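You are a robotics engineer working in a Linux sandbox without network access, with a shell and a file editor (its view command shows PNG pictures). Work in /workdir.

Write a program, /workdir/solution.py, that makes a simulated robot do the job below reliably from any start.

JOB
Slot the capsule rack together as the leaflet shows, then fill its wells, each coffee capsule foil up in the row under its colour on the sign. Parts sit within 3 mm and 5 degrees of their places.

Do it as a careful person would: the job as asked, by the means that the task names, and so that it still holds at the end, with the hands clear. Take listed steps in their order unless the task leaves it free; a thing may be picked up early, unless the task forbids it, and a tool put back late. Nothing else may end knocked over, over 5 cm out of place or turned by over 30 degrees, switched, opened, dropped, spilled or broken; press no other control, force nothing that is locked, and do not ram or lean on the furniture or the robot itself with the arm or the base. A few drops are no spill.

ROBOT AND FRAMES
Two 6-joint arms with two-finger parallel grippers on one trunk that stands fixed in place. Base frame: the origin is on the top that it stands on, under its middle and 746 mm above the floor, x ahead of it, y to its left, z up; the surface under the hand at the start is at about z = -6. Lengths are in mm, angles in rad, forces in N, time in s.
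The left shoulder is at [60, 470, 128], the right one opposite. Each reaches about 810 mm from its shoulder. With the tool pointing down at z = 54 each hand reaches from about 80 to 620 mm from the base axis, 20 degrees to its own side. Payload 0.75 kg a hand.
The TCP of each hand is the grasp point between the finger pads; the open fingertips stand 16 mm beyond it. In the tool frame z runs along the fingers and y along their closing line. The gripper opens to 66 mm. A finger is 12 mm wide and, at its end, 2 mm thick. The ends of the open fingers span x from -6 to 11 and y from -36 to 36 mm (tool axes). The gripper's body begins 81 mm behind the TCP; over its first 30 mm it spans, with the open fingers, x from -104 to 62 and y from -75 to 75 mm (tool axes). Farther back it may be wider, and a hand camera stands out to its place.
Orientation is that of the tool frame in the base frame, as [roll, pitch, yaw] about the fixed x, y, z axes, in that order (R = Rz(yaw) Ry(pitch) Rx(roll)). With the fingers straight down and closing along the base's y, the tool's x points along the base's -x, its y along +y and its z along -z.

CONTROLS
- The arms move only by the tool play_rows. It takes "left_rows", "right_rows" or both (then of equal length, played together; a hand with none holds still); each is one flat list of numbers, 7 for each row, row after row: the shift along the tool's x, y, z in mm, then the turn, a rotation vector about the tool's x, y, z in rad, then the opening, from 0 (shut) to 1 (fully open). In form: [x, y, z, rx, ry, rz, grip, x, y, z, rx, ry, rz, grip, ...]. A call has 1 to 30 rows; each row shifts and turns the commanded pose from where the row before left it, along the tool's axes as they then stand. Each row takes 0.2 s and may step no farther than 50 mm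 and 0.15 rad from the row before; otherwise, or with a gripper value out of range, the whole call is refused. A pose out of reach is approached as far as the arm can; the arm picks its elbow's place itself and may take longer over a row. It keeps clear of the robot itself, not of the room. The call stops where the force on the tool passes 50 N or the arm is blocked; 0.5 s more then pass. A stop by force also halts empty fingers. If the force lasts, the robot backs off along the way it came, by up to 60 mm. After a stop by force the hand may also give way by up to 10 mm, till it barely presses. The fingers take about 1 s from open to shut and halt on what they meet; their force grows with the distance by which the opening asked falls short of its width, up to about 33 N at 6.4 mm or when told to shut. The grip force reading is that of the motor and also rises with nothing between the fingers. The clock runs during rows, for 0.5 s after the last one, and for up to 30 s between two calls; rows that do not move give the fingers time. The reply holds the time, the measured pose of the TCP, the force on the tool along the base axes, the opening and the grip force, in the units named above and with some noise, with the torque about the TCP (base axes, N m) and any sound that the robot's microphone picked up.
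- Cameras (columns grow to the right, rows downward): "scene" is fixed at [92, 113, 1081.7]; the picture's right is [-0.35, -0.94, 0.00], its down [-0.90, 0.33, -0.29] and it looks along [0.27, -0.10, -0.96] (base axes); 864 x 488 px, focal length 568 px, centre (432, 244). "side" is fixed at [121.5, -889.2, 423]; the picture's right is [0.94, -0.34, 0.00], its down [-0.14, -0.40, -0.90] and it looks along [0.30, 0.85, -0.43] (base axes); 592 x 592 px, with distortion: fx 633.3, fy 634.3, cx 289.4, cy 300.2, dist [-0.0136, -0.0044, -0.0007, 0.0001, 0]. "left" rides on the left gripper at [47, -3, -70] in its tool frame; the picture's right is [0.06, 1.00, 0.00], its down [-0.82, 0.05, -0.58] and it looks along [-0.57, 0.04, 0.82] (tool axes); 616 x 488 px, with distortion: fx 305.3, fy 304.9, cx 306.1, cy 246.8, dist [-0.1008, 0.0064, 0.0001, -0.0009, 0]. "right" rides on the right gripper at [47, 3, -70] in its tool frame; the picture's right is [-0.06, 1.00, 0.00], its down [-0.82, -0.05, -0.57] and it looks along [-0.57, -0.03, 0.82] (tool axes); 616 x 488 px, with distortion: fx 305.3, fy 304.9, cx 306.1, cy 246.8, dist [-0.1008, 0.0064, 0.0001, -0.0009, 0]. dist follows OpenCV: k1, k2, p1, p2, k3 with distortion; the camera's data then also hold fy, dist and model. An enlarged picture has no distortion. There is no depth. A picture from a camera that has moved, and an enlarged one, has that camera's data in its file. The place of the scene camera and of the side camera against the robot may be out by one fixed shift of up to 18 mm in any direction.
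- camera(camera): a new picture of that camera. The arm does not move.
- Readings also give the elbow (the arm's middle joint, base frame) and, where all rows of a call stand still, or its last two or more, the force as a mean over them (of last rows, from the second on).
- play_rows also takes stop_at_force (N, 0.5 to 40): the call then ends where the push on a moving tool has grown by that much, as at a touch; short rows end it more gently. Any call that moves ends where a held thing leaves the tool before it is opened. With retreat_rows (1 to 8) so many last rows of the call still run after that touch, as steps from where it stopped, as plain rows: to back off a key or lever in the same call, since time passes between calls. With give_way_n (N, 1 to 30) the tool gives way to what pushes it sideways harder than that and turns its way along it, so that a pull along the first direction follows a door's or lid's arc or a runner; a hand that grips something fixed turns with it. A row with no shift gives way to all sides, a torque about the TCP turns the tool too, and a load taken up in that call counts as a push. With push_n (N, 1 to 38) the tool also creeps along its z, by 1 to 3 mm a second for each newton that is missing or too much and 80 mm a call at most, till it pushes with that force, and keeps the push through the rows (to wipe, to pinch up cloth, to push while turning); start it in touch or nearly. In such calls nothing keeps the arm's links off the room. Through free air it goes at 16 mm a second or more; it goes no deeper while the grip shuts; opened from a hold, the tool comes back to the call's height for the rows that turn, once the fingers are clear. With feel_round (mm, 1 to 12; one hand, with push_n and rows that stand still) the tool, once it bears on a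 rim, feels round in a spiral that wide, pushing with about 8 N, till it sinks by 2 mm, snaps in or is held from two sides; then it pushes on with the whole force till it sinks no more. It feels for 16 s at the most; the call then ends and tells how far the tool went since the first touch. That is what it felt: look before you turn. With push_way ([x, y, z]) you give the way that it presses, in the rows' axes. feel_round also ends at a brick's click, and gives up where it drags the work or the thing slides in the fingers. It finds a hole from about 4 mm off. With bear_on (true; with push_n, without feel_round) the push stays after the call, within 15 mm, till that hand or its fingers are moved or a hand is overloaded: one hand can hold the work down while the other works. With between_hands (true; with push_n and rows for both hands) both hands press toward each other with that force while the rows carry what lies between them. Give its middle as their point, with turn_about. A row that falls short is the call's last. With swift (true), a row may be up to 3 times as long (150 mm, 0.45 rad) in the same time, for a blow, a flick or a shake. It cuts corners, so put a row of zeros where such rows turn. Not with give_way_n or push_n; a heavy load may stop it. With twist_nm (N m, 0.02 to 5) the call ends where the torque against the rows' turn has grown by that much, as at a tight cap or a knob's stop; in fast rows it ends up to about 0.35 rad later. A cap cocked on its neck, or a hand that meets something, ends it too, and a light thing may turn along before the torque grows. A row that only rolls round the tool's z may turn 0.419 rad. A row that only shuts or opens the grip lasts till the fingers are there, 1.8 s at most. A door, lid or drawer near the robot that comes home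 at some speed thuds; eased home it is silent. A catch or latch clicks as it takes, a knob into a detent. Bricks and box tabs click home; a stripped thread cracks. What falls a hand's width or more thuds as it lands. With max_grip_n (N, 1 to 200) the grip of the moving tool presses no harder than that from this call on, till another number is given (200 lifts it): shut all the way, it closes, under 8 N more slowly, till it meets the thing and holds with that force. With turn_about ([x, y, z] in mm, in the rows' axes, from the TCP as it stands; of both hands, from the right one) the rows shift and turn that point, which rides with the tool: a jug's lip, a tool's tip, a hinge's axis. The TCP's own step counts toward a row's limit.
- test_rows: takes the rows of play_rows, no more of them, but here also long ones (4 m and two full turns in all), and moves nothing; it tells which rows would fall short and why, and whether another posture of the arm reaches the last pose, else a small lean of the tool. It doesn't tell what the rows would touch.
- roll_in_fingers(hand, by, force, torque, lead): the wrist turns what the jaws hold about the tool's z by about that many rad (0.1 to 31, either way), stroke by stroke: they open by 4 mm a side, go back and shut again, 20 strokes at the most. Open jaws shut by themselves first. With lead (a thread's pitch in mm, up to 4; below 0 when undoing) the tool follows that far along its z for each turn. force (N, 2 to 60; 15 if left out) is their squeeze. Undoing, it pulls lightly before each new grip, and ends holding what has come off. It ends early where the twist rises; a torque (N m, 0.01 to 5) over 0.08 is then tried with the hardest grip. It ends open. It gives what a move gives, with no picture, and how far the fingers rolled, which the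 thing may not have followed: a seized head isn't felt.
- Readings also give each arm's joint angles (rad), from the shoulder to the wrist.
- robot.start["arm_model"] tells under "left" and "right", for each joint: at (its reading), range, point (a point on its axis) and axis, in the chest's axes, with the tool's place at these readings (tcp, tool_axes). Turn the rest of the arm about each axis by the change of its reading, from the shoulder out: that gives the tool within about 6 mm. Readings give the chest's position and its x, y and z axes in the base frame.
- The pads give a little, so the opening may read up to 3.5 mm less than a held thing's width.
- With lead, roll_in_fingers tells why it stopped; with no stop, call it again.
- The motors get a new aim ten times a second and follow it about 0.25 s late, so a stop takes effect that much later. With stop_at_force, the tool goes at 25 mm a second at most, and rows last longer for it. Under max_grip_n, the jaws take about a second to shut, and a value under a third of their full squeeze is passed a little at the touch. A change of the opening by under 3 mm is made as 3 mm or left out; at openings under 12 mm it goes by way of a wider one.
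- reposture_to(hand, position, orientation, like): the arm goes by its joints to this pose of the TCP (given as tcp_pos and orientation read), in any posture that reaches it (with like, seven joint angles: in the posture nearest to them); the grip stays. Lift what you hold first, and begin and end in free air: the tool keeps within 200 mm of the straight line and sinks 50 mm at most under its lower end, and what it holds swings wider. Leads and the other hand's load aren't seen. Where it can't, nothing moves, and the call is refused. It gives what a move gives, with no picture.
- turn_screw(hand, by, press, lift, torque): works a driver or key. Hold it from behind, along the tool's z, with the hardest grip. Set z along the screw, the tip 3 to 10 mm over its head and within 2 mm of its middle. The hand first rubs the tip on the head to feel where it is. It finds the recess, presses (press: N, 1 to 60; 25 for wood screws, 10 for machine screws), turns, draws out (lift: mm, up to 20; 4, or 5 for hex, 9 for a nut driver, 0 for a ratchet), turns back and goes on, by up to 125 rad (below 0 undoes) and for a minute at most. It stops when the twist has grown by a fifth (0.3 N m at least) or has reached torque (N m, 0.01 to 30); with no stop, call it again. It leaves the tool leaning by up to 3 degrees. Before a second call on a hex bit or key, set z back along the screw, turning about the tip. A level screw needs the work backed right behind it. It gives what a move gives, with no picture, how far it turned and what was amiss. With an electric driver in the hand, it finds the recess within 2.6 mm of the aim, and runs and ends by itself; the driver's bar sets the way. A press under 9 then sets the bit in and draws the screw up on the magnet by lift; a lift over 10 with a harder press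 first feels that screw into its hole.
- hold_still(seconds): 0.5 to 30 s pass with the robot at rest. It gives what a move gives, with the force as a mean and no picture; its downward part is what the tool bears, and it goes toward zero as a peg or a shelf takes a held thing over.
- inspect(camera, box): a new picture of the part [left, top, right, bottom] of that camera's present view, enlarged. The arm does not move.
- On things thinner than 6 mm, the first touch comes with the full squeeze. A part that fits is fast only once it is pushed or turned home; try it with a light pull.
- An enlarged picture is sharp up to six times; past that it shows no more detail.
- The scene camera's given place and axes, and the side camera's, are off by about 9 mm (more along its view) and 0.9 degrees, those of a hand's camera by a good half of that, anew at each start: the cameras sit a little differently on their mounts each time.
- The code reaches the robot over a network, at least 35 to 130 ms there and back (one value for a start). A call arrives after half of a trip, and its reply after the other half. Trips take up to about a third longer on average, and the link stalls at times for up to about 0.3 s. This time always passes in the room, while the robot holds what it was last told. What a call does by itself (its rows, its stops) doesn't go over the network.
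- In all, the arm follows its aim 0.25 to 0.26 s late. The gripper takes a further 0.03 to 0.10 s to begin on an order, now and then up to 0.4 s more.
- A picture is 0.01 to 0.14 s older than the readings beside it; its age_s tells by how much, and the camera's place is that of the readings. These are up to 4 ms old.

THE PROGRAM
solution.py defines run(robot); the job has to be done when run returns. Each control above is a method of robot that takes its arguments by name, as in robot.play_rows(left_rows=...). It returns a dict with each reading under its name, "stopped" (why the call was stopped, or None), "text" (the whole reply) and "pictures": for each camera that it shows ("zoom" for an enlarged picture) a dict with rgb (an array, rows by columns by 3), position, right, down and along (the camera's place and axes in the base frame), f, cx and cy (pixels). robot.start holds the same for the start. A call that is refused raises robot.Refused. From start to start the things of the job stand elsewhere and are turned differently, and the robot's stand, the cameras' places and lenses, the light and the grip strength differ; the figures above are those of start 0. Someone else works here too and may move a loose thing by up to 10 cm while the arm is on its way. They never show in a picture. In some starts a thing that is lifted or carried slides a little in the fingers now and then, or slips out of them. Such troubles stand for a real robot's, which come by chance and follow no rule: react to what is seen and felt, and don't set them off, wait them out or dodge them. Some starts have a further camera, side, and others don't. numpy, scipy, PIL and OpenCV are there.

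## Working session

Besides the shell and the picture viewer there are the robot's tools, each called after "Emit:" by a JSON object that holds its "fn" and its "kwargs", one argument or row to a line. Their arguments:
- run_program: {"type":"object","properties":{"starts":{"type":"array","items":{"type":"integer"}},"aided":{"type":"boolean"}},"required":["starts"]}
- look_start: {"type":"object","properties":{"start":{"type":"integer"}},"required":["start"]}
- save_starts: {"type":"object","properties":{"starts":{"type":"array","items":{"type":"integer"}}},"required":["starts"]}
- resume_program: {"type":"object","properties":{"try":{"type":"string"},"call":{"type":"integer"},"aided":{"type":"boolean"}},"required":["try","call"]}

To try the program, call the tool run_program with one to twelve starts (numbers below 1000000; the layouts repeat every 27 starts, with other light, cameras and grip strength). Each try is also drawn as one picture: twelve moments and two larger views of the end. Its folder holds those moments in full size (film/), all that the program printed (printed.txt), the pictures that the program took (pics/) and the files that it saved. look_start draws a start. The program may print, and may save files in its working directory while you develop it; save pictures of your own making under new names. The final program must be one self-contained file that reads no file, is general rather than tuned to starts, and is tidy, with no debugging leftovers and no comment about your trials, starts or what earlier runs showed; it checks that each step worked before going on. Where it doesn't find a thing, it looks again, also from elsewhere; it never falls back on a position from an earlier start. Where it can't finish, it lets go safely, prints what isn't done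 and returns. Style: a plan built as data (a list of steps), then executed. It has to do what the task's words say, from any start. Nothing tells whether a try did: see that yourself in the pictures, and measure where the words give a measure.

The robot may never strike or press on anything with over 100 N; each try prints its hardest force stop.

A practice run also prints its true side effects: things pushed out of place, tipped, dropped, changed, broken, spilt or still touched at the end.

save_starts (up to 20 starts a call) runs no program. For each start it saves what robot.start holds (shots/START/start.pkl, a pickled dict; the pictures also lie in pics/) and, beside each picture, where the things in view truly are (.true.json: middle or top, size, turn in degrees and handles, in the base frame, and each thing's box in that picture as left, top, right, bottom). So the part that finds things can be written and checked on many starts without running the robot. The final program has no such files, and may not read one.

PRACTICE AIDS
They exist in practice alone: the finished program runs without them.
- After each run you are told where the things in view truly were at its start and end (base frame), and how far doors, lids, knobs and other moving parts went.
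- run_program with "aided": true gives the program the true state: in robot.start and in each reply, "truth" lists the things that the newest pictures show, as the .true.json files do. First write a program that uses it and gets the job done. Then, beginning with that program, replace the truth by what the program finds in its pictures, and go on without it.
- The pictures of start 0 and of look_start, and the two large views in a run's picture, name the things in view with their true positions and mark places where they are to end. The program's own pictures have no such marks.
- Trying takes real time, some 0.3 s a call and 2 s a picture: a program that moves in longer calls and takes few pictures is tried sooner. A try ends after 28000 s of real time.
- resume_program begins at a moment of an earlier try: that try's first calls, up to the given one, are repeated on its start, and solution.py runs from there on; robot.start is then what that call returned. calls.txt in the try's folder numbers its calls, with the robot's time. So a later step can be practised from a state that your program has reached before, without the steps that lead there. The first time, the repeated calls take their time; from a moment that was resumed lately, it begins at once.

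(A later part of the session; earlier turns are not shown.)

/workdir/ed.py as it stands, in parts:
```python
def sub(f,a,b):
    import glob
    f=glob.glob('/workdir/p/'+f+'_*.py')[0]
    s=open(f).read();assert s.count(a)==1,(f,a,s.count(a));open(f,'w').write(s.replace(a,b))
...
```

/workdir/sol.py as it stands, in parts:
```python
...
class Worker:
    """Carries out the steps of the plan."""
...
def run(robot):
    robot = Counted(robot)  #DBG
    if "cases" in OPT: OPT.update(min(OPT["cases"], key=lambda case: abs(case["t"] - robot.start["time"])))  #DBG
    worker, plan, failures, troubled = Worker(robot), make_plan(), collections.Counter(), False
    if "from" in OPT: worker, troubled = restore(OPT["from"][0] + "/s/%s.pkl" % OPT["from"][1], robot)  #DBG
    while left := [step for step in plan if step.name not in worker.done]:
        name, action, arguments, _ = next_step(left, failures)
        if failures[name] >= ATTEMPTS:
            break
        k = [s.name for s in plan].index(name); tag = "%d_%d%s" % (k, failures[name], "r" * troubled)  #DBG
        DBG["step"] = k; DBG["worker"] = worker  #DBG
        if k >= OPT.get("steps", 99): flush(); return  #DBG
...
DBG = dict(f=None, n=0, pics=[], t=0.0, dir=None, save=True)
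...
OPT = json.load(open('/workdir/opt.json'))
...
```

```bash
cd /workdir && ls shots | head -3 && ls shots/0 && python - <<'E'
from ed import *
sub('i','''    worker, plan, failures, troubled = Worker(robot)''','''    if "from" in OPT: robot.start = dict(robot.start, pictures=pickle.load(open("/workdir/shots/0/start.pkl", "rb"))["pictures"])  #DBG
    worker, plan, failures, troubled = Worker(robot)''')
E
python build.py && cat p/e_arm.py
```

```text
0
1
10
pics
start.pkl
2391 lines
# --------------------------------------------------------------------------------------- arm

class Trouble(Exception):
    """A step did not work out; it is tried again from what is seen then."""


class Camera(Node):
    def __init__(self, name, parent, T, data, most_zoom):
        super().__init__(name, parent, T)
        self.f, self.centre = data["f"], np.array([data["cx"], data["cy"]])
        self.size = np.array(data["rgb"].shape[1::-1], float)
        self.bulge = data.get("dist", (0, 0))[:2]
        self.most_zoom = most_zoom

    def box_around(self, points):
        """The part of the view that shows these points of the room."""
        seen = apply(inv(self.pose()), points)
        flat = np.clip(seen[:, :2] / np.maximum(seen[:, 2:], 10), -1.5, 1.5)
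        r2 = (flat ** 2).sum(1, keepdims=True)
        pixels = np.clip(flat * (1 + r2 * self.bulge[0] + r2 ** 2 * self.bulge[1]) * self.f + self.centre, 0, self.size)
        half = self.size / 2 * np.clip((np.ptp(pixels, axis=0) / self.size).max() * 1.1, 1 / self.most_zoom, 1)
        middle = np.clip((pixels.min(0) + pixels.max(0)) / 2, half, self.size - half)
        return np.r_[middle - half, middle + half].tolist()


def given_pose(data):
    T = shift(*data["position"])
    T[:3, :3] = Rotation.from_matrix(np.column_stack([data["right"], data["down"], data["along"]])).as_matrix()
    return T


class Lead:
    """Learns how far each joint has to be told beyond its aim, against its weight and its friction."""

    def __init__(self, hand):
        self.hand = hand
        # For each joint: constant, by own torque, by direction, by both of these, by a load's torque.
        self.gains = np.array([[0, 0, 3, 0, 0], [-4, -3.5, 11, 1, -12], [-2, -1, 6, 0, -12]] + [[0, 0, 4, 0, -80]] * 3) / 1e3
        doubt = np.array([[2, 0, 2, 0, 0], [8, 2, 5, 1, 6], [6, 2, 4, 1, 6]] + [[3, 15, 2, 5, 50]] * 3) / 1e3
        self.P = np.array([np.diag(row ** 2) for row in doubt])

    def features(self, q, ways, load):
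        _, upper, fore, wrist, _, _, tool = frames = link_frames(self.hand, q)
        pivots = np.array([T[:3, 3] for T in frames[:6]])
        axes = np.array([T[:3, k] for T, k in zip(frames, (Z, Y, Y, Z, Y, Z))])

        def torque(mass, point, joints):
            return np.cross(axes, pivots - point)[:, Z] * mass * 9.81e-3 * (np.arange(6) < joints)

        own = (torque(0.8, apply(upper, [30, 0, 150]), 2) + torque(0.8, apply(fore, [0, 0, 150]), 3)
               + torque(0.7, apply(tool, [10, 0, -130]), 6))
        return np.c_[np.ones(6), own, ways, ways * abs(own), torque(load[0], apply(tool, load[1]), 6)]

    def predict(self, q, ways, load):
        return (self.features(q, ways, load) * self.gains).sum(1)

    def learn(self, q, ways, load, lead, travel):
        for j, x in enumerate(self.features(q, ways, load)):
            self.P[j, 0, 0] += 1e-6 * (0.1 + min(abs(travel).max() * 6, 2))
            if ways[j] * travel[j] > 0.0015 or ways[j] * (lead[j] - x @ self.gains[j]) > 0:
                gain = self.P[j] @ x / (x @ self.P[j] @ x + 0.002 ** 2)
                self.gains[j] += gain * np.clip(lead[j] - x @ self.gains[j], -0.015, 0.015)
                self.P[j] -= np.outer(gain, x @ self.P[j])


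class Arm:
    """One arm with its gripper and camera. Joint angles q are the true ones, not the readings."""
    FULL_OPENING = 66.0
    NO_LOAD = (0.0, (0, 0, 0))
    WOBBLE = spread(0.6, 0.0025)
    DEAD_ZONE = np.array([1.5, 1.5, 1.5, 0.01, 0.01, 0.01])
    JOINT_SETS = np.array(list(itertools.product((0, 1), repeat=6))[1:], float)
    LANDING = np.array([1.2, 1.5, 2.2, 2.2, 2.5, 2.2]) / 1e3

    def __init__(self, robot, hand, belief):
        self.robot, self.hand, self.belief = robot, hand, belief
        at_shoulder = adjoint(SHOULDER[hand])
        self.base = belief.add(Node(hand + " base", None, I4), at_shoulder @ spread(2.5, (0.005, 0.005, 0)) @ at_shoulder.T)
        self.joints = belief.add(Joints(hand, self.base), np.diag([0.02, 0.008, 0.008, 0.05, 0.05, 0.05]) ** 2)
        self.tool = belief.add(Node(hand + " hand", self.joints, I4), self.WOBBLE)
        self.note(robot.start)
        picture = robot.start["pictures"][hand]
        # The camera's given place on the hand is the usual one, unless it differs by more than the readings' noise.
        off = (inv(self.joints.T @ HAND_CAMERA[hand]) @ given_pose(picture))[:3, 3]
        self.mount = HAND_CAMERA[hand] @ shift(*off * (abs(off) > (1, 1, 0.6)))
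        self.camera = belief.add(Camera(hand, self.tool, self.mount, picture, 3), spread((4, 4, 9), 0.007))
        self.lead, self.load, self.grasp = Lead(hand), self.NO_LOAD, None
        self.opening, self.last_seen_at = self.width, self.q
        self.command, self.ways, self.stalls = None, np.zeros(6), 0

    @property
    def q(self):
        return self.joints.reading + self.joints.offset

    def note(self, reply):
        T = shift(*reply[self.hand + "_tcp_pos"])
        T[:3, :3] = Rotation.from_euler("xyz", reply[self.hand + "_orientation"]).as_matrix()
        self.joints.read(inverse(self.hand, T))
        self.width, self.angles = reply[self.hand + "_gripper_width"], list(reply[self.hand + "_joint angles"])
        self.reply = reply  #DBG

    def rest(self):
        self.note(self.robot.hold_still(seconds=0.5))

    def age(self):
        """What the joint offsets don't explain changes with the posture."""
        self.belief.fade(self.tool, np.exp(-norm(self.q - self.last_seen_at)), self.WOBBLE)
        self.last_seen_at = self.q

    def joints_for(self, T):
        return inverse(self.hand, inv(self.base.T) @ T @ inv(self.tool.T))

    def frames(self, q):
        *links, tool = (self.base.T @ T for T in link_frames(self.hand, q))
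        return *links, tool @ self.tool.T

    def solids(self, q=None, width=None):
        _, upper, fore, _, wrist, _, tool = self.frames(self.q if q is None else q)
        return [(tool, fingers(round(self.width if width is None else width))[0]), (tool, HAND_BODY),
                (wrist, WRIST), (fore, FOREARM), (upper, UPPER_ARM)]

    def send(self, control, **arguments):
        reply = control(**arguments)
        self.note(reply)
        if reply["stopped"]:
            log("STOP", reply["text"])  #DBG
            self.command = None
            raise Trouble(f"the {self.hand} arm was stopped: {reply['stopped']}")

    def send_pose(self, T):
        self.send(self.robot.reposture_to, hand=self.hand, position=T[:3, 3].tolist(), like=self.angles,
                  orientation=Rotation.from_matrix(T[:3, :3]).as_euler("xyz").tolist())
        self.command = T

    def send_rows(self, poses, **options):
        """Rows only give steps, so the commanded pose has to be known first. None is a row that stands still."""
        if self.command is None:
            self.send_pose(forward(self.hand, self.joints.reading + self.lead.predict(self.q, np.zeros(6), self.load)))
        rows, grip = [], min(self.opening / self.FULL_OPENING, 1.0)
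        for T in poses:
            if T is None:
                rows.append([0.0] * 6 + [grip])
                continue
            step, self.command = log6(inv(self.command) @ T), T
            parts = int(max(norm(step[:3]) / 49, norm(step[3:]) / 0.148)) + 1
            rows += [[*log6(inv(a) @ b).tolist(), grip] for a, b in itertools.pairwise(exp6(np.linspace(0, step, parts + 1)))]
        for first in range(0, len(rows), 30):
            self.send(self.robot.play_rows, **{self.hand + "_rows": sum(rows[first:first + 30], [])}, **options)

    def play(self, postures, ways, free=True):
        """Goes through the postures, with the joints' lead for the ways that they go.
        A single step is given as a pose, which lands more truly than a row, unless it is too small for that."""
        before = self.q
        told = np.array([q - self.joints.offset + self.lead.predict(q, w, self.load) for q, w in zip(postures, ways)])
        poses = forward(self.hand, told)
        if len(poses) == 1 and (self.command is None or norm(log6(inv(self.command) @ poses[0]) / self.DEAD_ZONE) > 1):
            with contextlib.suppress(self.robot.Refused):
                self.send_pose(poses[0])
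                poses = []
        self.send_rows(poses)
        self.ways = ways[-1]
        trace(self, postures[-1], before, told[-1], free, len(poses))  #DBG
        miss = log6(inv(forward(self.hand, postures[-1])) @ self.joints.T)
        self.stalls = self.stalls + 1 if free and norm(miss[:3]) > 4 and abs(self.q - before).max() < 0.012 else 0
        if free:
            if norm(miss[:3]) > 25 or norm(miss[3:]) > 0.1 or self.stalls > 2:
                self.command = None
                raise Trouble(f"the {self.hand} arm did not get where it was sent")
            self.lead.learn(self.q, self.ways, self.load, told[-1] - self.joints.reading, self.q - before)

    def follow(self, postures, **options):
        steps = np.diff(postures, axis=0, prepend=[self.q])
        self.play(postures, np.sign(steps) * (abs(steps) > 1e-5), **options)

    def travel(self, corners):
        """Goes by the joints through these postures, easing off at each."""
        postures = []
        for a, b in itertools.pairwise([self.q, *corners]):
            path = forward(self.hand, np.linspace(a, b, 9))
            steps = log6(inv(path[:-1]) @ path[1:])
            rows = int(8 * max(norm(steps[:, :3], axis=1).max() / 42, norm(steps[:, 3:], axis=1).max() / 0.135))
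            share = np.cumsum([0.5] + [1] * rows + [0.5, 0.15])
            postures += list(a + np.outer(share / share[-1], b - a))
        chaos(self, postures)  #DBG
        self.follow(postures)

    def glide(self, T, step=12.0, **options):
        """Takes the tool along a straight line, so many mm a row."""
        start = self.tool.pose()
        move = log6(inv(start) @ T)
        rows = int(max(norm(move[:3]) / step, norm(move[3:]) / 0.08)) + 1
        self.follow(self.joints_for(start @ exp6(np.linspace(0, move, rows + 1)[1:])), **options)

    def motions(self, node):
        """How a frame that rides on the tool moves with each joint."""
        return adjoint(inv(node.pose()) @ self.joints.pose()) @ self.joints.sensitivity()

    def steer(self, node, goal, tolerance, tries, hover=0.0):
        """Nudges a frame on the tool to its goal, or to hover where the shoulder alone will lower it there.
        Each joint that moves lands a little off, so as few as possible are moved."""
        weights = np.eye(6)
        if hover:
            swing = self.motions(node)[:, 1] / self.motions(node)[Z, 1]
            goal, weights[:, Z] = goal @ exp6(hover * swing), -swing
        weights /= np.c_[tolerance]
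        for _ in range(tries):
            error = weights @ log6(inv(node.pose()) @ goal)
            if norm(error) < 1:
                break
            used = weights @ self.motions(node) * self.JOINT_SETS[:, None]
            steps = np.linalg.solve(used.swapaxes(1, 2) @ used + np.eye(6) / 0.1 ** 2, (error @ used)[..., None])
            cost = ((error - (used @ steps)[..., 0]) ** 2).sum(1) + ((used * self.LANDING) ** 2).sum((1, 2))
            self.follow([np.clip(self.q + steps[cost.argmin(), :, 0], Q_LOW - 0.04, Q_HIGH + 0.04)])
        log("   steer", _, weights @ log6(inv(node.pose()) @ goal) * tolerance * U)  #DBG

    def grip(self, opening, **options):
        """Sets the fingers while the arm stands."""
        self.opening = opening
        self.send_rows([None] * 4, **options)
        log("   grip", opening, "->", self.width, self.reply[self.hand + "_grip_force"], self.reply["stopped"])  #DBG
```

Emit:
{"fn": "resume_program", "kwargs": {
  "try": "023_start234",
  "call": 431
}}

```text
start 234: the program ran to its end; ended at 997 s after 338 calls; force stops 0; side effects: none; picture: runs/025_start234/film.png
truly, at the start (base frame, mm): slate foot middle [361.0, 83.0, 10.0], turned -97.0 degrees; stepped side middle [567.0, 371.0, 91.0], turned -97.0 degrees; stepped side middle [521.0, 376.0, 91.0], turned -97.0 degrees; cross rail middle [436.0, 386.0, 26.0], turned -97.0 degrees; flavour sign middle [478.0, 382.0, 42.0], turned -97.0 degrees; capsule shelf middle [363.0, 395.0, 11.0], turned -95.0 degrees; coffee capsule middle [369.0, -114.0, 15.0], turned -97.0 degrees; coffee capsule middle [352.0, -261.0, 15.0], turned -3.0 degrees; coffee capsule middle [361.0, -188.0, 15.0], turned -50.0 degrees; capsule shelf middle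 [260.0, 386.0, 11.0], turned -103.0 degrees; coffee capsule middle [428.0, -196.0, 15.0], turned 138.0 degrees; coffee capsule middle [516.0, -69.0, 15.0], turned -170.0 degrees; coffee capsule middle [429.0, -113.0, 15.0], turned 3.0 degrees; capsule shelf middle [285.0, -215.0, 11.0], turned -98.0 degrees; coffee capsule middle [377.0, -395.0, 11.0], turned 136.0 degrees; coffee capsule middle [260.0, -381.0, 11.0], turned 77.0 degrees
truly, at the end (base frame, mm): slate foot middle [361.0, 83.0, 10.0], turned -97.0 degrees; stepped side middle [350.0, -12.0, 87.0], turned -7.0 degrees; stepped side middle [372.0, 177.0, 87.0], turned -7.0 degrees; cross rail middle [363.0, 83.0, 73.0], turned -97.0 degrees; flavour sign middle [465.0, 71.0, 166.0], turned -97.0 degrees; capsule shelf middle [429.0, 75.0, 121.0], turned 83.0 degrees; coffee capsule middle [436.0, 135.0, 132.0], turned -40.0 degrees; coffee capsule middle [377.0, 81.0, 108.0], turned 66.0 degrees; coffee capsule middle [361.0, -188.0, 15.0], turned -50.0 degrees; capsule shelf middle [377.0, 82.0, 97.0], turned 83.0 degrees; coffee capsule middle [383.0, 140.0, 112.0], turned 166.0 degrees; coffee capsule middle [429.0, 75.0, 132.0], turned 138.0 degrees; coffee capsule middle [422.0, 15.0, 132.0], turned -92.0 degrees; capsule shelf middle [325.0, 87.0, 73.0], turned 84.0 degrees; coffee capsule middle [377.0, -396.0, 11.0], turned 136.0 degrees; coffee capsule middle [260.0, -381.0, 11.0], turned 77.0 degrees
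capsule 1 of the top shelf: the purple capsule 4 hasn't stayed in its seat
capsule 3 of the top shelf: the teal capsule 3 hasn't stayed in its seat
capsule 1 of the second shelf: the purple capsule 3 hasn't stayed in its seat
capsule 1 of the second shelf: the purple capsule 3 isn't where it was
capsule 2 of the second shelf: the orange capsule 4 hasn't stayed in its seat
```

```bash
cd /workdir && cat rec lg sh fin | head -60; grep -nE "=====|TROUBLE|CHAOS|AMISS|PICK|INSERT|AGAIN| off " runs/025_start234/log.txt | cut -c1-170
```

```text
#!/bin/bash
# rec runglob nlines : recovery-related log lines after the first CHAOS/TROUBLE
for f in /workdir/runs/$1/log.txt; do echo "== $(basename $(dirname $f))"; awk -v t=${3:-0} '/CHAOS|TROUBLE/{on=1} on && $1>=t' $f | grep "CHAOS\|TROUBLE\|found\| no \|PICK\|PUT\|HANDOVER\|INSERT\|AMISS\|=====" | grep -v "on purpose" | sed 's/PICK \([a-z]*\).*/PICK \1/; s/===== \([0-9_r]*\).*calls/= \1/; s/  */ /g; s/\[ /[/g; s/ \]/]/g; s/capsule/c/g' | cut -c1-90 | head -$2; done
#!/bin/bash
# lg run t0 t1 [all]
awk -v a=$2 -v b=$3 '$1>=a && $1<=b' /workdir/runs/$1/log.txt | { if [ -z "$4" ]; then grep -v "     #.*[0-9]$" ; else cat; fi; } | sed 's/ +- .*//; s/  */ /g; s/\[ /[/; s/ \]/]/; s/capsule/c/g' | cut -c1-150
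#!/usr/bin/env python
import sys;sys.path.insert(0,'/workdir/src')
from dbg import *
a=sys.argv;ns=[int(x) if ':' not in x else (x.split(':')[0],int(x.split(':')[1])) for x in a[2:]]
sheet(a[1],ns,*((2,620) if len(ns)<=4 else (3,432)))
#!/usr/bin/env python
# last scene picture of the rack, redrawn in the foot's frame (sign at the top, its x to the right)
import sys;sys.path.insert(0,'/workdir/src')
from dbg import *
import re
ims=[]
for f in sorted(sum((glob.glob(f'/workdir/runs/{r}/log.txt') for r in sys.argv[1:]),[])):
    run=f.split('/')[3];S=sorted(glob.glob(f'/workdir/runs/{run}/s/25_*.pkl'))
    if not S:continue
    t=open(f).read();n=int(re.findall(r'#(\d+) scene foot',t)[-1]);w=restore(S[-1])[0].world;pic=Picture(None,loadpic(run,n))
    x,y=np.meshgrid(np.arange(-125,125,1.2),np.arange(140,-130,-1.2))
    im=pic.colours(pic.pixels(apply(inv(w.scene.pose())@w.foot.pose(),np.stack([x,y,102+y*24/52],-1)))).astype(np.uint8)
    cv2.putText(im,run[9:]+' '+''.join(c[0] for c in eval(re.findall(r"\d sign (\['.*\])",t)[-1])),(2,16),0,.6,(255,0,0),2);ims.append(im)
while len(ims)%5:ims.append(ims[0]*0)
cv2.imwrite('/tmp/a.png',np.vstack([np.hstack(ims[i:i+5]) for i in range(0,len(ims),5)])[...,::-1])
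1:   0.0 ===== 13_0 capsule 1 of the top shelf cpu 0 calls 0
2:   0.0 PICK right purple capsule 4 [   -6.5     0.     18.2     0.  -1047.2     0. ] at [ 367.6 -111.7   13.4]
11: 572.6 INSERT right purple capsule 4
22: 580.9    off [-0.6  2.1 87.5  2.5 -5.7  0.1]
30: 585.5    off [ 1.   0.  13.1 -1.1  0.4 -1.4]
31: 588.2 CHAOS tilt
40: 592.7    off [ -2.5  -0.9   4.3 -12.2 318.4 -13.3]
41: 592.7 TROUBLE the purple capsule 4 hasn't stayed in its seat
42: 592.7 ===== 13_1r capsule 1 of the top shelf cpu 6 calls 34
53: 609.3 ===== 13_1 capsule 1 of the top shelf cpu 6 calls 42
54: 609.3 PICK left purple capsule 4 [   0.2    0.9   20.8  114.2 -148.8 1305.5] at [434.5 139.1 134.6]
63: 626.6 INSERT left purple capsule 4
72: 637.9    off [  0.6  -1.6  90.    7.9 -14.1  13.8]
79: 642.6    off [-0.8  0.  15.  -6.6 -4.3  2.1]
92: 646.4    off [-0.   0.6 -0.9  3.5 -0.1 -3.8]
100: 651.0    off [-0.   0.   0.5 -7.8  8.8 -7.7]
101: 651.0 ===== 14_0 capsule 2 of the top shelf cpu 12 calls 80
102: 651.0 PICK right orange capsule 3 [  -1.    -3.7   20.   455.8 -594.  1252.2] at [513.9 -66.5  13.5]
111: 673.9 INSERT right orange capsule 3
121: 685.5    off [  2.1  -2.   54.9 -11.9  -6.5 -13.7]
128: 689.1    off [ -1.5  -1.7  15.4 -19.2   3.3   6. ]
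129: 691.8 CHAOS tilt
138: 695.3    off [ 0.8 -0.4  0.2 13.2  9.8  2.8]
139: 695.3 ===== 15_0 capsule 3 of the top shelf cpu 18 calls 112
140: 695.3 PICK right teal capsule 3 [   -0.     -6.7    18.    410.4   410.4 -1531.6] at [ 427.5 -111.5   13.5]
149: 721.0 INSERT right teal capsule 3
160: 738.0    off [ -0.   -0.   69.1  26.6  23.8 -14.4]
168: 742.0    off [-1.5  0.7 16.4  1.4 15.  -0.2]
169: 744.2 CHAOS tilt
178: 747.7    off [ -0.3   1.2   3.4 237.4 -12.6  -0.5]
179: 747.7 TROUBLE the teal capsule 3 hasn't stayed in its seat
180: 747.7 ===== 15_1r capsule 3 of the top shelf cpu 23 calls 148
193: 764.2 ===== 15_1 capsule 3 of the top shelf cpu 23 calls 156
194: 764.2 PICK left teal capsule 3 [    1.4    -5.2    19.1   228.3   297.6 -1294.9] at [422.3  17.5 133.8]
203: 787.8 INSERT left teal capsule 3
213: 795.5    off [ 0.4 -1.4 56.5 -1.9 18.9 13.1]
220: 799.0    off [ -0.6   0.1  11.2 -20.5  13.2  -6.3]
233: 803.4    off [  0.3  -0.2   0.5 -12.6  -4.4 -21.5]
242: 807.5    off [  1.2  -1.3   1.3 -65.3 -42.7 -22.4]
243: 807.5 ===== 16_0 capsule 1 of the second shelf cpu 27 calls 200
244: 807.5 PICK right purple capsule 3 [  -4.6    2.6   19.2 -228.3 -852.1 -489.6] at [ 425.9 -192.2   13.5]
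253: 829.2 INSERT right purple capsule 3
264: 839.5    off [ -1.5  -1.9  33.3  -5.3 -11.2   0.6]
272: 843.0    off [-1.   0.8 21.1  4.6  6.3  2.2]
273: 844.9 CHAOS tilt
282: 849.4    off [ -0.3   4.9  19.2  58.1 275.1  -3.5]
283: 849.4 TROUBLE the purple capsule 3 hasn't stayed in its seat
284: 849.4 ===== 16_1r capsule 1 of the second shelf cpu 37 calls 233
298: 870.4 ===== 16_1 capsule 1 of the second shelf cpu 37 calls 241
299: 870.4 PICK left purple capsule 3 [   -0.     -2.5    20.5    -0.     -0.  -1570.8] at [388.  141.4 125.4]
302: 880.4 PICK left purple capsule 3 [   0.2    0.9   20.8  114.2 -148.8 1305.5] at [386.8 142.4 119.5]
305: 887.6 TROUBLE the purple capsule 3 isn't where it was
306: 887.6 ===== 17_0r capsule 2 of the second shelf cpu 39 calls 250
320: 896.3 ===== 17_0 capsule 2 of the second shelf cpu 40 calls 256
321: 896.3 PICK right orange capsule 4 [  -5.4    5.4   16.8 -814.7  337.5 2238.5] at [ 350.4 -260.1   13.6]
330: 911.3 INSERT right orange capsule 4
341: 923.9    off [-0.7 -1.2 72.1 14.3  8.1 19.4]
349: 928.1    off [-0.6  0.3 16.3  2.5  9.7  6.4]
350: 930.6 CHAOS tilt
359: 934.1    off [   2.3   -0.7    4.6    1.  -322.1    6.5]
360: 934.1 TROUBLE the orange capsule 4 hasn't stayed in its seat
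361: 934.1 ===== 17_1r capsule 2 of the second shelf cpu 43 calls 287
376: 954.2 ===== 17_1 capsule 2 of the second shelf cpu 44 calls 296
377: 954.2 PICK left orange capsule 4 [    2.7    -4.7    19.1   182.7   316.4 -1036.1] at [374.9  80.  110.8]
386: 975.6 INSERT left orange capsule 4
396: 983.7    off [ 0.2  1.2 70.   0.4 -8.8  3.3]
403: 987.6    off [  0.2   0.2  17.2 -10.1  10.1   0.6]
416: 992.4    off [  0.7   1.1   0.1   4.5  -0.  -12.6]
425: 996.5    off [   1.9    0.5    1.    11.1 -107.8   -9.4]
```

```bash
cd /workdir && ./lg 025_start234 843 897 all; ./lg 025_start234 935 955 all | grep -i "purple c 3\|found\| no "
```

```text
 843.0 #107 scene foot 0.42/211 REJECT
 843.0 #107 scene shelf 3 0.81/114 [0. -0.1 -0. 0.5 0.2 0.2] 0
 843.0 #107 scene purple c 3 0.97/30 [-8.3 -7.8 -53.3 7.6 -7.6 4.7] 3
 843.0 #108 left shelf 3 0.60/147 [-0.1 0.1 0.1 -0.3 0.3 0.5] 0
 843.0 #108 left purple c 3 0.76/49 [-0.9 -0.4 0.4 2.1 15.6 0.7] 0
 843.0 #109 right shelf 3 0.72/302 [0.1 0. -0.2 -2.4 0.2 -1.2] 1
 843.0 #109 right purple c 3 0.80/71 [0.2 0.1 0.2 -2.3 -9.3 2.] 0
 843.0 off [-1. 0.8 21.1 4.6 6.3 2.2]
 844.9 CHAOS tilt
 844.9 grip 52 -> 52.4 0.1 None
 849.4 #110 scene foot 0.46/221 [0.1 -0.2 0. -0.2 -0.4 -0.8] 1
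 849.4 #110 scene shelf 3 0.81/134 [0. 0. -0.1 0.6 -0.5 -0.3] 0
 849.4 #110 scene purple c 3 0.91/48 [5.4 10.2 5.8 64.6 285.4 -7.7] 17
 849.4 #111 left shelf 3 0.61/207 [-0.1 -0.3 0.4 -1. -0.7 1.1] 3
 849.4 #111 left purple c 3 0.40/80 REJECT
 849.4 #112 right shelf 3 0.58/296 [0.2 0.2 0.5 -1.2 0.1 -0.1] 1
 849.4 #112 right purple c 3 0.27/101 REJECT
 849.4 off [-0.3 4.9 19.2 58.1 275.1 -3.5]
 849.4 TROUBLE the purple c 3 hasn't stayed in its seat
 849.4 ===== 16_1r c 1 of the second shelf cpu 37 calls 233
 870.4 present {'foot': [74], 'holder': [96], 'purple c 1': [75], 'purple c 2': [92], 'orange c 1': [93], 'orange c 2': [95], 'orange c 4': [97], 'tea
 870.4 #114 scene foot 0.52/234 [0.1 -0.2 0. -0.2 -0.3 -0.7] 1
 870.4 #114 scene sign 0.61/198 [-0.2 0.3 0. 3.7 -0.3 -0.1] 2
 870.4 #114 scene side 1 0.81/26 [0. -0.1 -0. 0.7 0.1 -0.8] 0
 870.4 #114 scene shelf 1 0.75/155 [0.4 -0.1 -0.1 0.1 -0.2 0.9] 2
 870.4 #114 scene shelf 2 0.85/143 [-0. 0.2 -0.2 1. -0.8 0.2] 1
 870.4 #114 scene shelf 3 0.88/125 [0.1 0.1 -0.1 0.3 -0.5 0.3] 0
 870.4 #114 scene shelf 4 0.83/139 [0. 0.3 -0.1 0.4 0.5 0.1] 2
 870.4 #114 scene purple c 3 0.97/46 [0.2 0.1 -0. -17.5 23. -16.4] 0
 870.4 #114 scene purple c 4 0.86/44 [-9.1 -5. -58. -16.1 -43.9 -16.5] 5
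 870.4 #114 scene orange c 3 0.91/48 [-3.3 -2.6 -27.9 3.2 -15.9 4.6] 1
 870.4 #114 scene teal c 3 0.92/59 [-1.6 -1.3 -17.9 -14. -23.7 -1.] 1
 870.4 #115 scene holder 0.96/439 [0.1 0. 0. -1. -0.3 -0.5] 0
 870.4 ===== 16_1 c 1 of the second shelf cpu 37 calls 241
 870.4 PICK left purple c 3 [-0. -2.5 20.5 -0. -0. -1570.8] at [388. 141.4 125.4]
 880.4 present {}
 880.4 #118 left purple c 3 0.53/110 [1.5 -5.7 -16. -144.1 170.4 -1.5] 28
 880.4 PICK left purple c 3 [0.2 0.9 20.8 114.2 -148.8 1305.5] at [386.8 142.4 119.5]
 887.6 present {}
 887.6 #121 left purple c 3 0.29/136 REJECT
 887.6 TROUBLE the purple c 3 isn't where it was
 887.6 ===== 17_0r c 2 of the second shelf cpu 39 calls 250
 896.3 present {'foot': [74], 'holder': [96], 'purple c 1': [76], 'purple c 2': [85], 'orange c 1': [93], 'orange c 2': [95], 'orange c 4': [97], 'tea
 896.3 #123 scene foot 0.52/234 [0.1 -0.2 0. -0.2 -0.3 -0.8] 1
 896.3 #123 scene sign 0.61/198 [-0.2 0.3 0. 3.8 -0.4 -0.] 2
 896.3 #123 scene side 1 0.81/25 [0. -0.1 -0. 0.6 0.3 -0.7] 0
 896.3 #123 scene shelf 1 0.75/154 [0.4 -0.2 -0.1 0.1 -0.2 0.9] 2
 896.3 #123 scene shelf 2 0.85/143 [-0. 0.2 -0.2 1. -0.8 0.3] 1
 896.3 #123 scene shelf 3 0.88/125 [0.1 0.1 -0.1 0.3 -0.6 0.3] 0
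 896.3 #123 scene shelf 4 0.83/139 [0. 0.3 -0.1 0.5 0.5 -0.] 2
 896.3 #123 scene purple c 3 0.97/46 [-0.9 0.8 4.3 38.5 -44.8 -33.3] 1
 896.3 #123 scene purple c 4 0.85/43 [-9.5 -5. -57.8 -6.8 -31.6 -7.8] 4
 896.3 #123 scene orange c 3 0.92/48 [-3.4 -2.6 -27.8 5.2 -12.8 3.6] 1
 896.3 #123 scene teal c 3 0.93/59 [-1.6 -1.2 -17.7 -14.1 -20.4 1.4] 1
 896.3 #124 scene holder 0.96/439 [0.1 0.1 0. -1. -0.4 -0.5] 0
 896.3 ===== 17_0 c 2 of the second shelf cpu 40 calls 256
 896.3 PICK right orange c 4 [-5.4 5.4 16.8 -814.7 337.5 2238.5] at [ 350.4 -260.1 13.6]
 954.2 #142 scene purple c 3 0.98/46 [-0.8 0.7 4.4 29.3 -29.8 -21.1] 1
```

```bash
cd /workdir && cat p/f_world.py
```

```text
# ------------------------------------------------------------------------------------- world

# One explanation of a set of pictures: what has moved, the fits that follow, and a function that adopts it.
Account = collections.namedtuple("Account", "evidence movers fits adopt")
# A supposed pose T of a thing: how much speaks for it, the share of its edges that match, and points on them.
Trial = collections.namedtuple("Trial", "merit support T points")


class World:
    """All that is known of the table, and the looking that keeps it up to date."""
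    MATCH = 0.43
    LIKELY = 0.52
    SURE = 0.62
    STARTLING = 25
    PROOF = 6

    def __init__(self, robot):
        self.robot, self.belief = robot, Belief()
        self.arms = [Arm(robot, hand, self.belief) for hand in SHOULDER]
        scene = robot.start["pictures"]["scene"]
        self.scene = self.belief.add(Camera("scene", None, given_pose(scene), scene, 6), spread(14, 0.013))
        self.ground = self.belief.add(Node("top of the mat", None, shift(z=2)), spread((0, 0, 9), 0))
        self.mat, self.holder = Node("mat", None, I4, MAT), Node("holder", None, I4, KIT)
        self.foot = Node("foot", None, I4, FOOT)
        self.parts = [Node(name, None, I4, shape) for name, (shape, _) in RACKED.items()]
        self.parts += [Node(f"shelf {k + 1}", None, I4, SHELF) for k in range(len(PINS))]
        for colour, k in itertools.product(HUES, range(len(PINS))):
            self.parts.append(Node(f"{colour} capsule {k + 1}", None, I4, CAPSULE))
            self.parts[-1].colour = colour
        self.leaflet, self.record, self.as_surveyed = shift(195, -200), None, None

    @property
    def things(self):
        """Everything whose place is known."""
        return [thing for thing in (self.foot, self.holder, *self.parts) if thing.parent is not None]

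    @property
    def loose(self):
        return [part for part in self.parts if part.parent is self.ground]

    def other(self, arm):
        return self.arms[arm is self.arms[0]]

    def held_by(self, arm):
        return next((part for part in self.parts if part.parent is arm.tool), None)

    def carrier(self, part):
        return next((arm for arm in self.arms if part.parent is arm.tool), None)

    def solids(self, without=()):
        solids = [(I4, STAND)] + [(thing.pose(), thing.shape) for thing in self.things if thing not in without]
        return solids + [solid for arm in self.arms if arm not in without for solid in arm.solids()]

    def out_of_bounds(self):
        mat = self.mat.pose()
        return [(mat @ self.leaflet, BACKDROP), (mat, CORNER)] if self.mat.parent else []

    def loosen(self, thing, covariance):
        self.belief.loosen(thing, covariance)
        for other in self.things:
            other.sharpest *= thing not in other.lineage()

    def photograph(self, camera, points=None):
        box = [0, 0, *camera.size.tolist()] if points is None else camera.box_around(points)
        data = self.robot.inspect(camera=camera.name, box=box)["pictures"]["zoom"]
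        for arm in self.arms:
            if camera is arm.camera:
                arm.joints.read(inverse(arm.hand, given_pose(data) @ inv(arm.mount)))
            arm.age()
        if True: return shot(Picture(camera, data), data)  #DBG
        return Picture(camera, data)

    def match(self, picture, thing, slack=spread(0.25, 0.002)):
        expected, covariance = self.belief.expect(picture.camera, thing)
        back = inv(picture.camera.pose())
        solids = [(back @ T, shape) for T, shape in self.solids([thing])
                  if shape is not HAND_BODY or norm((back @ T)[:3, 3]) > 120]
        return picture.fit(thing.shape, expected, covariance + slack + thing.shape.vagueness(inv(expected)[:3, 3]), solids)

    def accept(self, picture, thing, fit):
        """Takes in a fit, the less the more it surprises, unless it only repeats what the fixed camera has shown."""
        expected, covariance = self.belief.expect(picture.camera, thing)
        jump, noise = log6(inv(expected) @ fit.T), thing.shape.vagueness(inv(expected)[:3, 3])
        fit.surprise = jump @ np.linalg.solve(covariance + noise + spread(0.25, 0.003), jump)
        fit.jump = jump  #DBG
        if picture.camera is self.scene and not self.carrier(thing):
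            if picture.f < 1.3 * thing.sharpest:
                return
            thing.sharpest = picture.f
        damping = np.linalg.inv(np.eye(6) + fit.information @ (noise + covariance * max(fit.surprise / self.STARTLING - 1, 0)))
        self.belief.update(picture.camera, thing, fit.T, damping @ fit.information, damping @ fit.pull)

    def play(self, node):
        """How a thing or a hand can move a little unseen: between the fingers, in its seat or along the table."""
        if node.shape is None:
            return Arm.WOBBLE / 4
        if self.carrier(node):
            frame, play = inv(node.T) @ shift(z=14), spread((0.7, 0.2, 0.7), HANDLING[node.shape].sway)
        elif node in (self.foot, self.holder):
            frame, play = I4, spread((1, 1, 0), (0, 0, 0.006))
        elif node.parent is self.ground:
            frame, play = inv(node.T) @ shift(*node.T[:3, 3]), spread((1, 1, 0.6), (0.02, 0.02, 0.012))
        elif node.shape is CAPSULE:
            frame, play = I4, spread((0.6, 0.6, 0.5), (0.015, 0.015, 0.05))
        else:
            frame, play = shift(z=node.shape.bounds[0, Z]), spread((0.5, 0.4, 0.4), (0.006, 0.004, 0.003))
        return adjoint(frame) @ play @ adjoint(frame).T

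    def suppose(self, movers, sights):
        """Takes in the sights, supposing that these things or hands have moved unseen."""
        for node in movers:
            self.loosen(node, 25 * self.play(node))
        fits = {}
        for sight in dict.fromkeys(sights):
            fit = fits[sight] = self.match(*sight)
            if fit.score > self.MATCH:
                self.accept(*sight, fit)
        return Account(sum(fit.evidence for fit in fits.values()) - self.PROOF * len(movers), movers, fits, self.belief.keep())

    def suspects(self, picture, thing):
        """What may have moved, and by about which step, if the picture doesn't show the thing as expected.
        A shelf that is off by one well still matches by half."""
        nodes = [arm.tool for arm in self.arms if (arm.tool is thing.parent) != (arm.camera is picture.camera)]
        nodes += [node for node in thing.lineage() if node in (thing, self.foot, self.holder) and self.record is None]
        free_shelf = thing.shape is SHELF and thing in nodes and self.foot not in nodes
        return [(node, I4) for node in nodes] + [(thing, shift(x)) for x in WELLS if x and free_shelf]

    def measure(self, sights):
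        """Takes in sights, each a picture and a thing in it, by the account that explains them best together.
        Gives for each thing True if it is seen at or near its place, False if not, and None if that can't be told."""
        start_again = self.belief.keep()
        last, best = None, self.suppose([], sights)
        first = best  #DBG
        while best is not last and len(best.movers) < 3:
            last = best
            doubtful = [sight for sight, fit in last.fits.items()
                        if fit.count > 30 and (fit.score < self.SURE or fit.surprise > self.STARTLING)]
            for sight in doubtful:
                for node, step in self.suspects(*sight):
                    if node not in last.movers:
                        start_again()
                        node.T = node.T @ step
                        best = max(best, self.suppose([*last.movers, node], [sight, *last.fits]), key=lambda account: account.evidence)
        best.adopt()
        if best.movers: log("   MOVED", [n.name for n in best.movers], "%.1f" % (best.evidence - first.evidence), ["%s %.2f/%d %.0f" % (t.name, f.score, f.count, f.surprise) for (p, t), f in first.fits.items() if f.count and (f.score < self.SURE or f.surprise > self.STARTLING)])  #DBG
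        for sight in sights: seen(self, *sight, best.fits[sight])  #DBG
        return {thing: self.verdict([fit for sight, fit in best.fits.items() if sight[1] is thing]) for _, thing in sights}

    def verdict(self, fits):
        surplus = sum(fit.count * (fit.score - self.MATCH) for fit in fits)
        if surplus > 0:
            return True
        return False if surplus < -4 and sum(fit.count for fit in fits) > 30 else None

    def find_in_hand(self, part, sights):
        """Tries how far a held part may have swung about the fingers' closing line; True if it is seen so."""
        self.loosen(part, 25 * self.play(part))
        start_again, accounts = self.belief.keep(), []
        for swing in shift(2.5, 0, 12) @ turn(Y, np.linspace(-1.5, 1.5, 11)) @ shift(-2.5, 0, -12):
            start_again()
            part.T = swing @ part.T
            accounts.append(self.suppose([part], sights))
        best = max(accounts, key=lambda account: account.evidence)
        (best.adopt if best.evidence > 2 - self.PROOF else start_again)()
        for sight in sights: seen(self, *sight, best.fits[sight])  #DBG
        return best.evidence > 2 - self.PROOF

    def view(self, camera, things, also=(), margin=12.0):
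        """The sights of things in a new picture framed on them, and of those that it may also show."""
        points = np.vstack([apply(t.pose(), t.shape.corners + margin * np.sign(t.shape.corners)) for t in things])
        picture = self.photograph(camera, points)
        return [(picture, thing) for thing in dict.fromkeys([*also, *things])]

    def look(self, camera, thing, margin=12.0):
        (picture, _), = sights = self.view(camera, [thing], margin=margin)
        found = self.measure(sights)[thing]
        if found and self.record is not None:
            self.record.append(([arm.joints.reading for arm in self.arms], picture, thing))
            picture.maps.clear()
        return found

    def missed(self, things, cameras):
        """Those of the things whose place is in view of one of the cameras, but that none of them sees there."""
        pictures = [self.photograph(camera) for camera in cameras]
        scores = {thing: [fit.score for picture in pictures if (fit := self.match(picture, thing, spread(1.5, 0.01))).count > 35]
                  for thing in things}
        log("   present", {t.name: np.round(100 * np.array(s)).astype(int).tolist() for t, s in scores.items()})  #DBG
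        return [thing for thing in things if max(scores[thing], default=1) < self.MATCH]

    def lose(self, thing):
        """From now on the thing's place isn't known; its pose is where it was last."""
        thing.T, thing.parent = thing.pose(), None

    def supports(self):
        """All that a thing can lie on."""
        mat = self.mat.pose()
        table = [(mat, MAT), (mat, TABLE)] if self.mat.parent else [(self.ground.T @ shift(z=MAT_THICKNESS), TABLE)]
        return table + [(thing.pose(), thing.shape) for thing in self.things if not self.carrier(thing)]

    def ground_under(self, shape, T, inset):
        """The heights over the mat of what is under a shape's points, short of its outline by the inset."""
        points = shape.points(9) * np.maximum(1 - inset / shape.bounds[1], 0)
        return first_hits(T[:3, 3] + (0, 0, 1e5), apply(T, points) - (0, 0, 500), self.supports())[:, Z] - self.ground.T[Z, 3]

    def fall(self, shape, T):
        """About how far a shape would sink from this pose."""
        ground, heights = self.ground_under(shape, T, 8), apply(inv(self.ground.T) @ T, shape.points(9))[:, Z]
        return (heights - ground).min() + min(0.4 * np.ptp(ground), 12)

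    def lay(self, camera, thing, T):
        """Supposes a lost thing to lie where the camera sees T: level on the table, or tilted on uneven ground."""
        eye = camera.pose()[:3, 3]
        ray = T[:3, 3] - eye
        T = shift(*first_hits(eye, T[None, :3, 3], self.supports())[0] - T[:3, 3]) @ T
        for _ in range(2):
            T = shift(*-ray * self.fall(thing.shape, T) / ray[Z]) @ T
        ground = self.ground_under(thing.shape, T, 8)
        height, tilt = np.clip(np.ptp(ground) / 2, 4, 12), 0.15 if np.ptp(ground) < 12 else 0.25
        if abs(T[Z, :3]).max() > 0.999 and ground.max() < 1 and np.ptp(self.ground_under(thing.shape, T, -3)) < 1:
            height, tilt = 0.4, 0.3 / thing.shape.bounds[1, X]
        thing.parent, thing.T = self.ground, inv(self.ground.T) @ T
        upright = adjoint(shift(*-T[:3, 3]) @ T).T
        self.belief.add(thing, upright @ spread((200, 200, height), (tilt, tilt, 0.3)) @ upright.T)
        yaw = 0.2 if thing.shape is CAPSULE else 0.03
        self.belief.update(camera, thing, inv(camera.pose()) @ T,
                           upright @ spread((1 / 6, 1 / 6, 0), (0, 0, 1 / yaw)) @ upright.T)
        thing.sharpest = 0

    def trial(self, picture, thing, T):
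        """How well a lost thing matches the picture at about this place."""
        last, eye = thing.T, picture.camera.pose()
        self.lay(picture.camera, thing, T)
        fit, T = self.match(picture, thing), thing.pose()
        thing.T, thing.parent = last, None
        points = apply(fit.T, picture.visible(thing.shape, fit.T, [], 6)[0])
        shown = fit.count > 25 and fit.points / len(points) * picture.frames(apply(fit.T, thing.shape.points(30))).mean() > 0.4
        if not shown or thing.colour not in (None, picture.flavour(apply(fit.T, FOIL))):
            return Trial(-np.inf, 0, T, points)
        ray = eye[:3, :3] @ fit.T[:3, 3]
        length = fit.points * np.median(norm(np.diff(picture.pixels(points), axis=0), axis=1))
        return Trial(length * (fit.support - self.MATCH), fit.support, shift(*(eye - T)[:3, 3] + ray * (T - eye)[Z, 3] / ray[Z]) @ T, points)

    def explain(self, picture, earlier=None):
        picture.explain([(inv(picture.camera.pose()) @ T, shape) for T, shape in self.supports()], earlier)
        return picture

    def find(self, camera, things, fallen=False):
        """Searches all that the camera sees of the table for these things; gives those that weren't found."""
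        for thing in things:
            self.lose(thing)
        earlier = self.as_surveyed if camera is self.scene else None
        picture = self.explain(self.photograph(camera), earlier)
        top = TopView(picture, self.ground.T[Z, 3])

        @functools.cache
        def places(shape):
            faces = turn(X, np.pi / 2 * np.array([0] + OTHER_FACES.get(shape, []) * fallen))
            return [T for face in faces for T in top.scan(shape, shift(z=-apply(face, shape.corners)[:, Z].min()) @ face,
                                                          np.arange(0, 2 * np.pi, 0.045), 14 if shape is SHELF else 5)]

        def spots(thing):
            taken = self.out_of_bounds()
            if thing.shape is CAPSULE:
                taken += [(other.pose(), other.shape) for other in self.things if other.shape is CAPSULE or not fallen]
                return [T for T in top.blobs(thing.colour)
                        if in_sight(top.eye, T[None, :3, 3] + 12 * unit(T[:3, 3] - top.eye), taken)]
            self.explain(picture, earlier)
            trials = [self.trial(picture, thing, T) for T in places(thing.shape) if in_sight(top.eye, T[None, :3, 3], taken)]
            trials = [trial for trial in trials if trial.support and picture.is_new(trial.points).mean() > 0.45]
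            trials.append(self.trial(picture, thing, shift(z=-self.fall(thing.shape, thing.T)) @ thing.T))
            log("   trials", [(int(t.merit), int(100 * t.support), *t.T[:3, 3].astype(int).tolist()) for t in sorted(trials, key=lambda t: -t.merit)[:4] if t.support])  #DBG
            return [trial.T for trial in sorted(trials, key=lambda trial: -trial.merit) if trial.support > self.MATCH]

        return [thing for thing in things if not any(self.confirm(camera, thing, T, fallen) for T in spots(thing)[:4])]

    def confirm(self, camera, thing, spot, fallen):
        """Checks the supposed place of a lost thing in an enlarged picture, and settles how it lies."""
        close = self.photograph(camera, apply(spot, thing.shape.corners + 20 * np.sign(thing.shape.corners)))
        best = self.trial(close, thing, spot)

        def better(poses):
            return max([best] + [self.trial(close, thing, T) for T in poses], key=lambda trial: trial.merit)

        if thing.shape is CAPSULE and (fallen or best.support < 0.72):
            best = best._replace(merit=1.3 * best.merit)
            best = better(shift(*spot[:3, 3]) @ CAPSULE.ATTITUDES)
        elif thing.shape in OTHER_FACES and fallen:
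            best = better(T for axis in (X, Y, Z) if (T := best.T @ turn(axis, np.pi))[Z, Z] > -0.7 or thing.shape is SHELF)
            if best.support < 0.72:
                best = better(best.T @ turn(X, roll) @ turn(Y if abs(best.T[Z, Z]) > 0.7 else Z, pitch)
                              for roll in (-0.5, 0, 0.5) for pitch in (-0.3, 0, 0.3))
        enough = self.SURE if thing.shape is CAPSULE else self.LIKELY
        if best.support < enough or self.explain(close).is_new(best.points).mean() < 0.5:
            log("   no", thing.name, "at", best.T[:3, 3], best.T[2, :3], "%.2f" % best.support, DBG["n"])  #DBG
            return False
        log("   found", thing.name, "at", best.T[:3, 3], best.T[2, :3], "%.2f" % best.support, DBG["n"])  #DBG
        self.lay(camera, thing, best.T)
        fit = self.match(close, thing)
        if (flip := self.half_turn(close, thing.shape, fit.T)) is not None:
            log("   flipped")  #DBG
            self.lose(thing)
            self.lay(camera, thing, best.T @ flip)
            fit = self.match(close, thing)
        self.accept(close, thing, fit)
        seen(self, close, thing, fit)  #DBG
        return True

    @staticmethod
    def half_turn(picture, shape, T):
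        """The half turn, if any, by which the foot's lettering or a shelf's wells lie otherwise than at T."""
        if shape is FOOT:
            lettering = np.array([[(x, y, 7) for x in range(-45, 46, 3)] for y in range(-120, -98, 2)], float)
            front, back = (picture.colours(picture.pixels(apply(T, lettering * (1, s, 1)))).std() for s in (1, -1))
            return turn(Z, np.pi) if back > front else None
        if shape is SHELF:
            fits = (picture.fit(BARE_WELLS, pose, spread(0.4, 0.003)) for pose in (T, T @ turn(X, np.pi)))
            front, back = (fit.count * (fit.score - 0.25) for fit in fits)
            return turn(X, np.pi) if back > front else None
        return None

    def find_mat(self):
        picture = self.explain(self.photograph(self.scene))
        T = TopView(picture, self.ground.T[Z, 3]).scan(MAT, I4, np.arange(-0.6, 0.6, 0.01), 1)[0]
        self.mat.parent, self.mat.T = self.ground, inv(self.ground.T) @ T
        self.belief.add(self.mat, spread((30, 30, 0), (0, 0, 0.02)))
        fit = self.match(picture, self.mat)
        if fit.score < self.MATCH:
            self.mat.parent = None
            raise Trouble("the mat wasn't found")
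        self.belief.update(self.scene, self.mat, fit.T, np.diag([1, 1, 0, 0, 0, 1e5]))
        leaflet = picture.fit(LEAFLET, fit.T @ shift(215, -222, -3), spread((10, 20, 3), (0.006, 0.01, 0.03)))
        if leaflet.score > self.SURE:
            self.leaflet = exp6(log6(inv(fit.T) @ leaflet.T) * (1, 1, 0, 0, 0, 1))
        log("   leaflet %.2f" % leaflet.score, log6(self.leaflet) * U)  #DBG

    def unpack_holder(self):
        """From here on, each part in the holder is followed by itself."""
        self.holder.shape = HOLDER
        for part in self.parts[:len(RACKED)]:
            part.parent, part.T = self.holder, RACKED[part.name][1]
            self.belief.add(part, spread((2, 0.5, 0.3), (0.015, 0.002, 0.004)))

    def replay(self, rewind):
        """Measures the recorded pictures anew and takes them in again, now that the large errors are known.
        Gives the camera of each picture that matches well."""
        def stand(readings):
            for arm, reading in zip(self.arms, readings):
                arm.joints.read(reading)
                arm.age()

        record, self.record, fits = self.record, None, []
        present = [arm.joints.reading for arm in self.arms]
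        for readings, picture, thing in record:
            stand(readings)
            fits.append(self.match(picture, thing, spread(0.7, 0.004)))
            picture.maps.clear()
        rewind()
        for (readings, picture, thing), fit in zip(record, fits):
            stand(readings)
            if fit.score > self.MATCH:
                self.belief.update(picture.camera, thing, fit.T, fit.information, fit.pull)
        self.belief.correct(self.belief.pending)
        stand(present)
        log("   replay", [round(float(fit.score), 2) for fit in fits])  #DBG
        return [picture.camera for (_, picture, _), fit in zip(record, fits) if fit.score > self.SURE]
```

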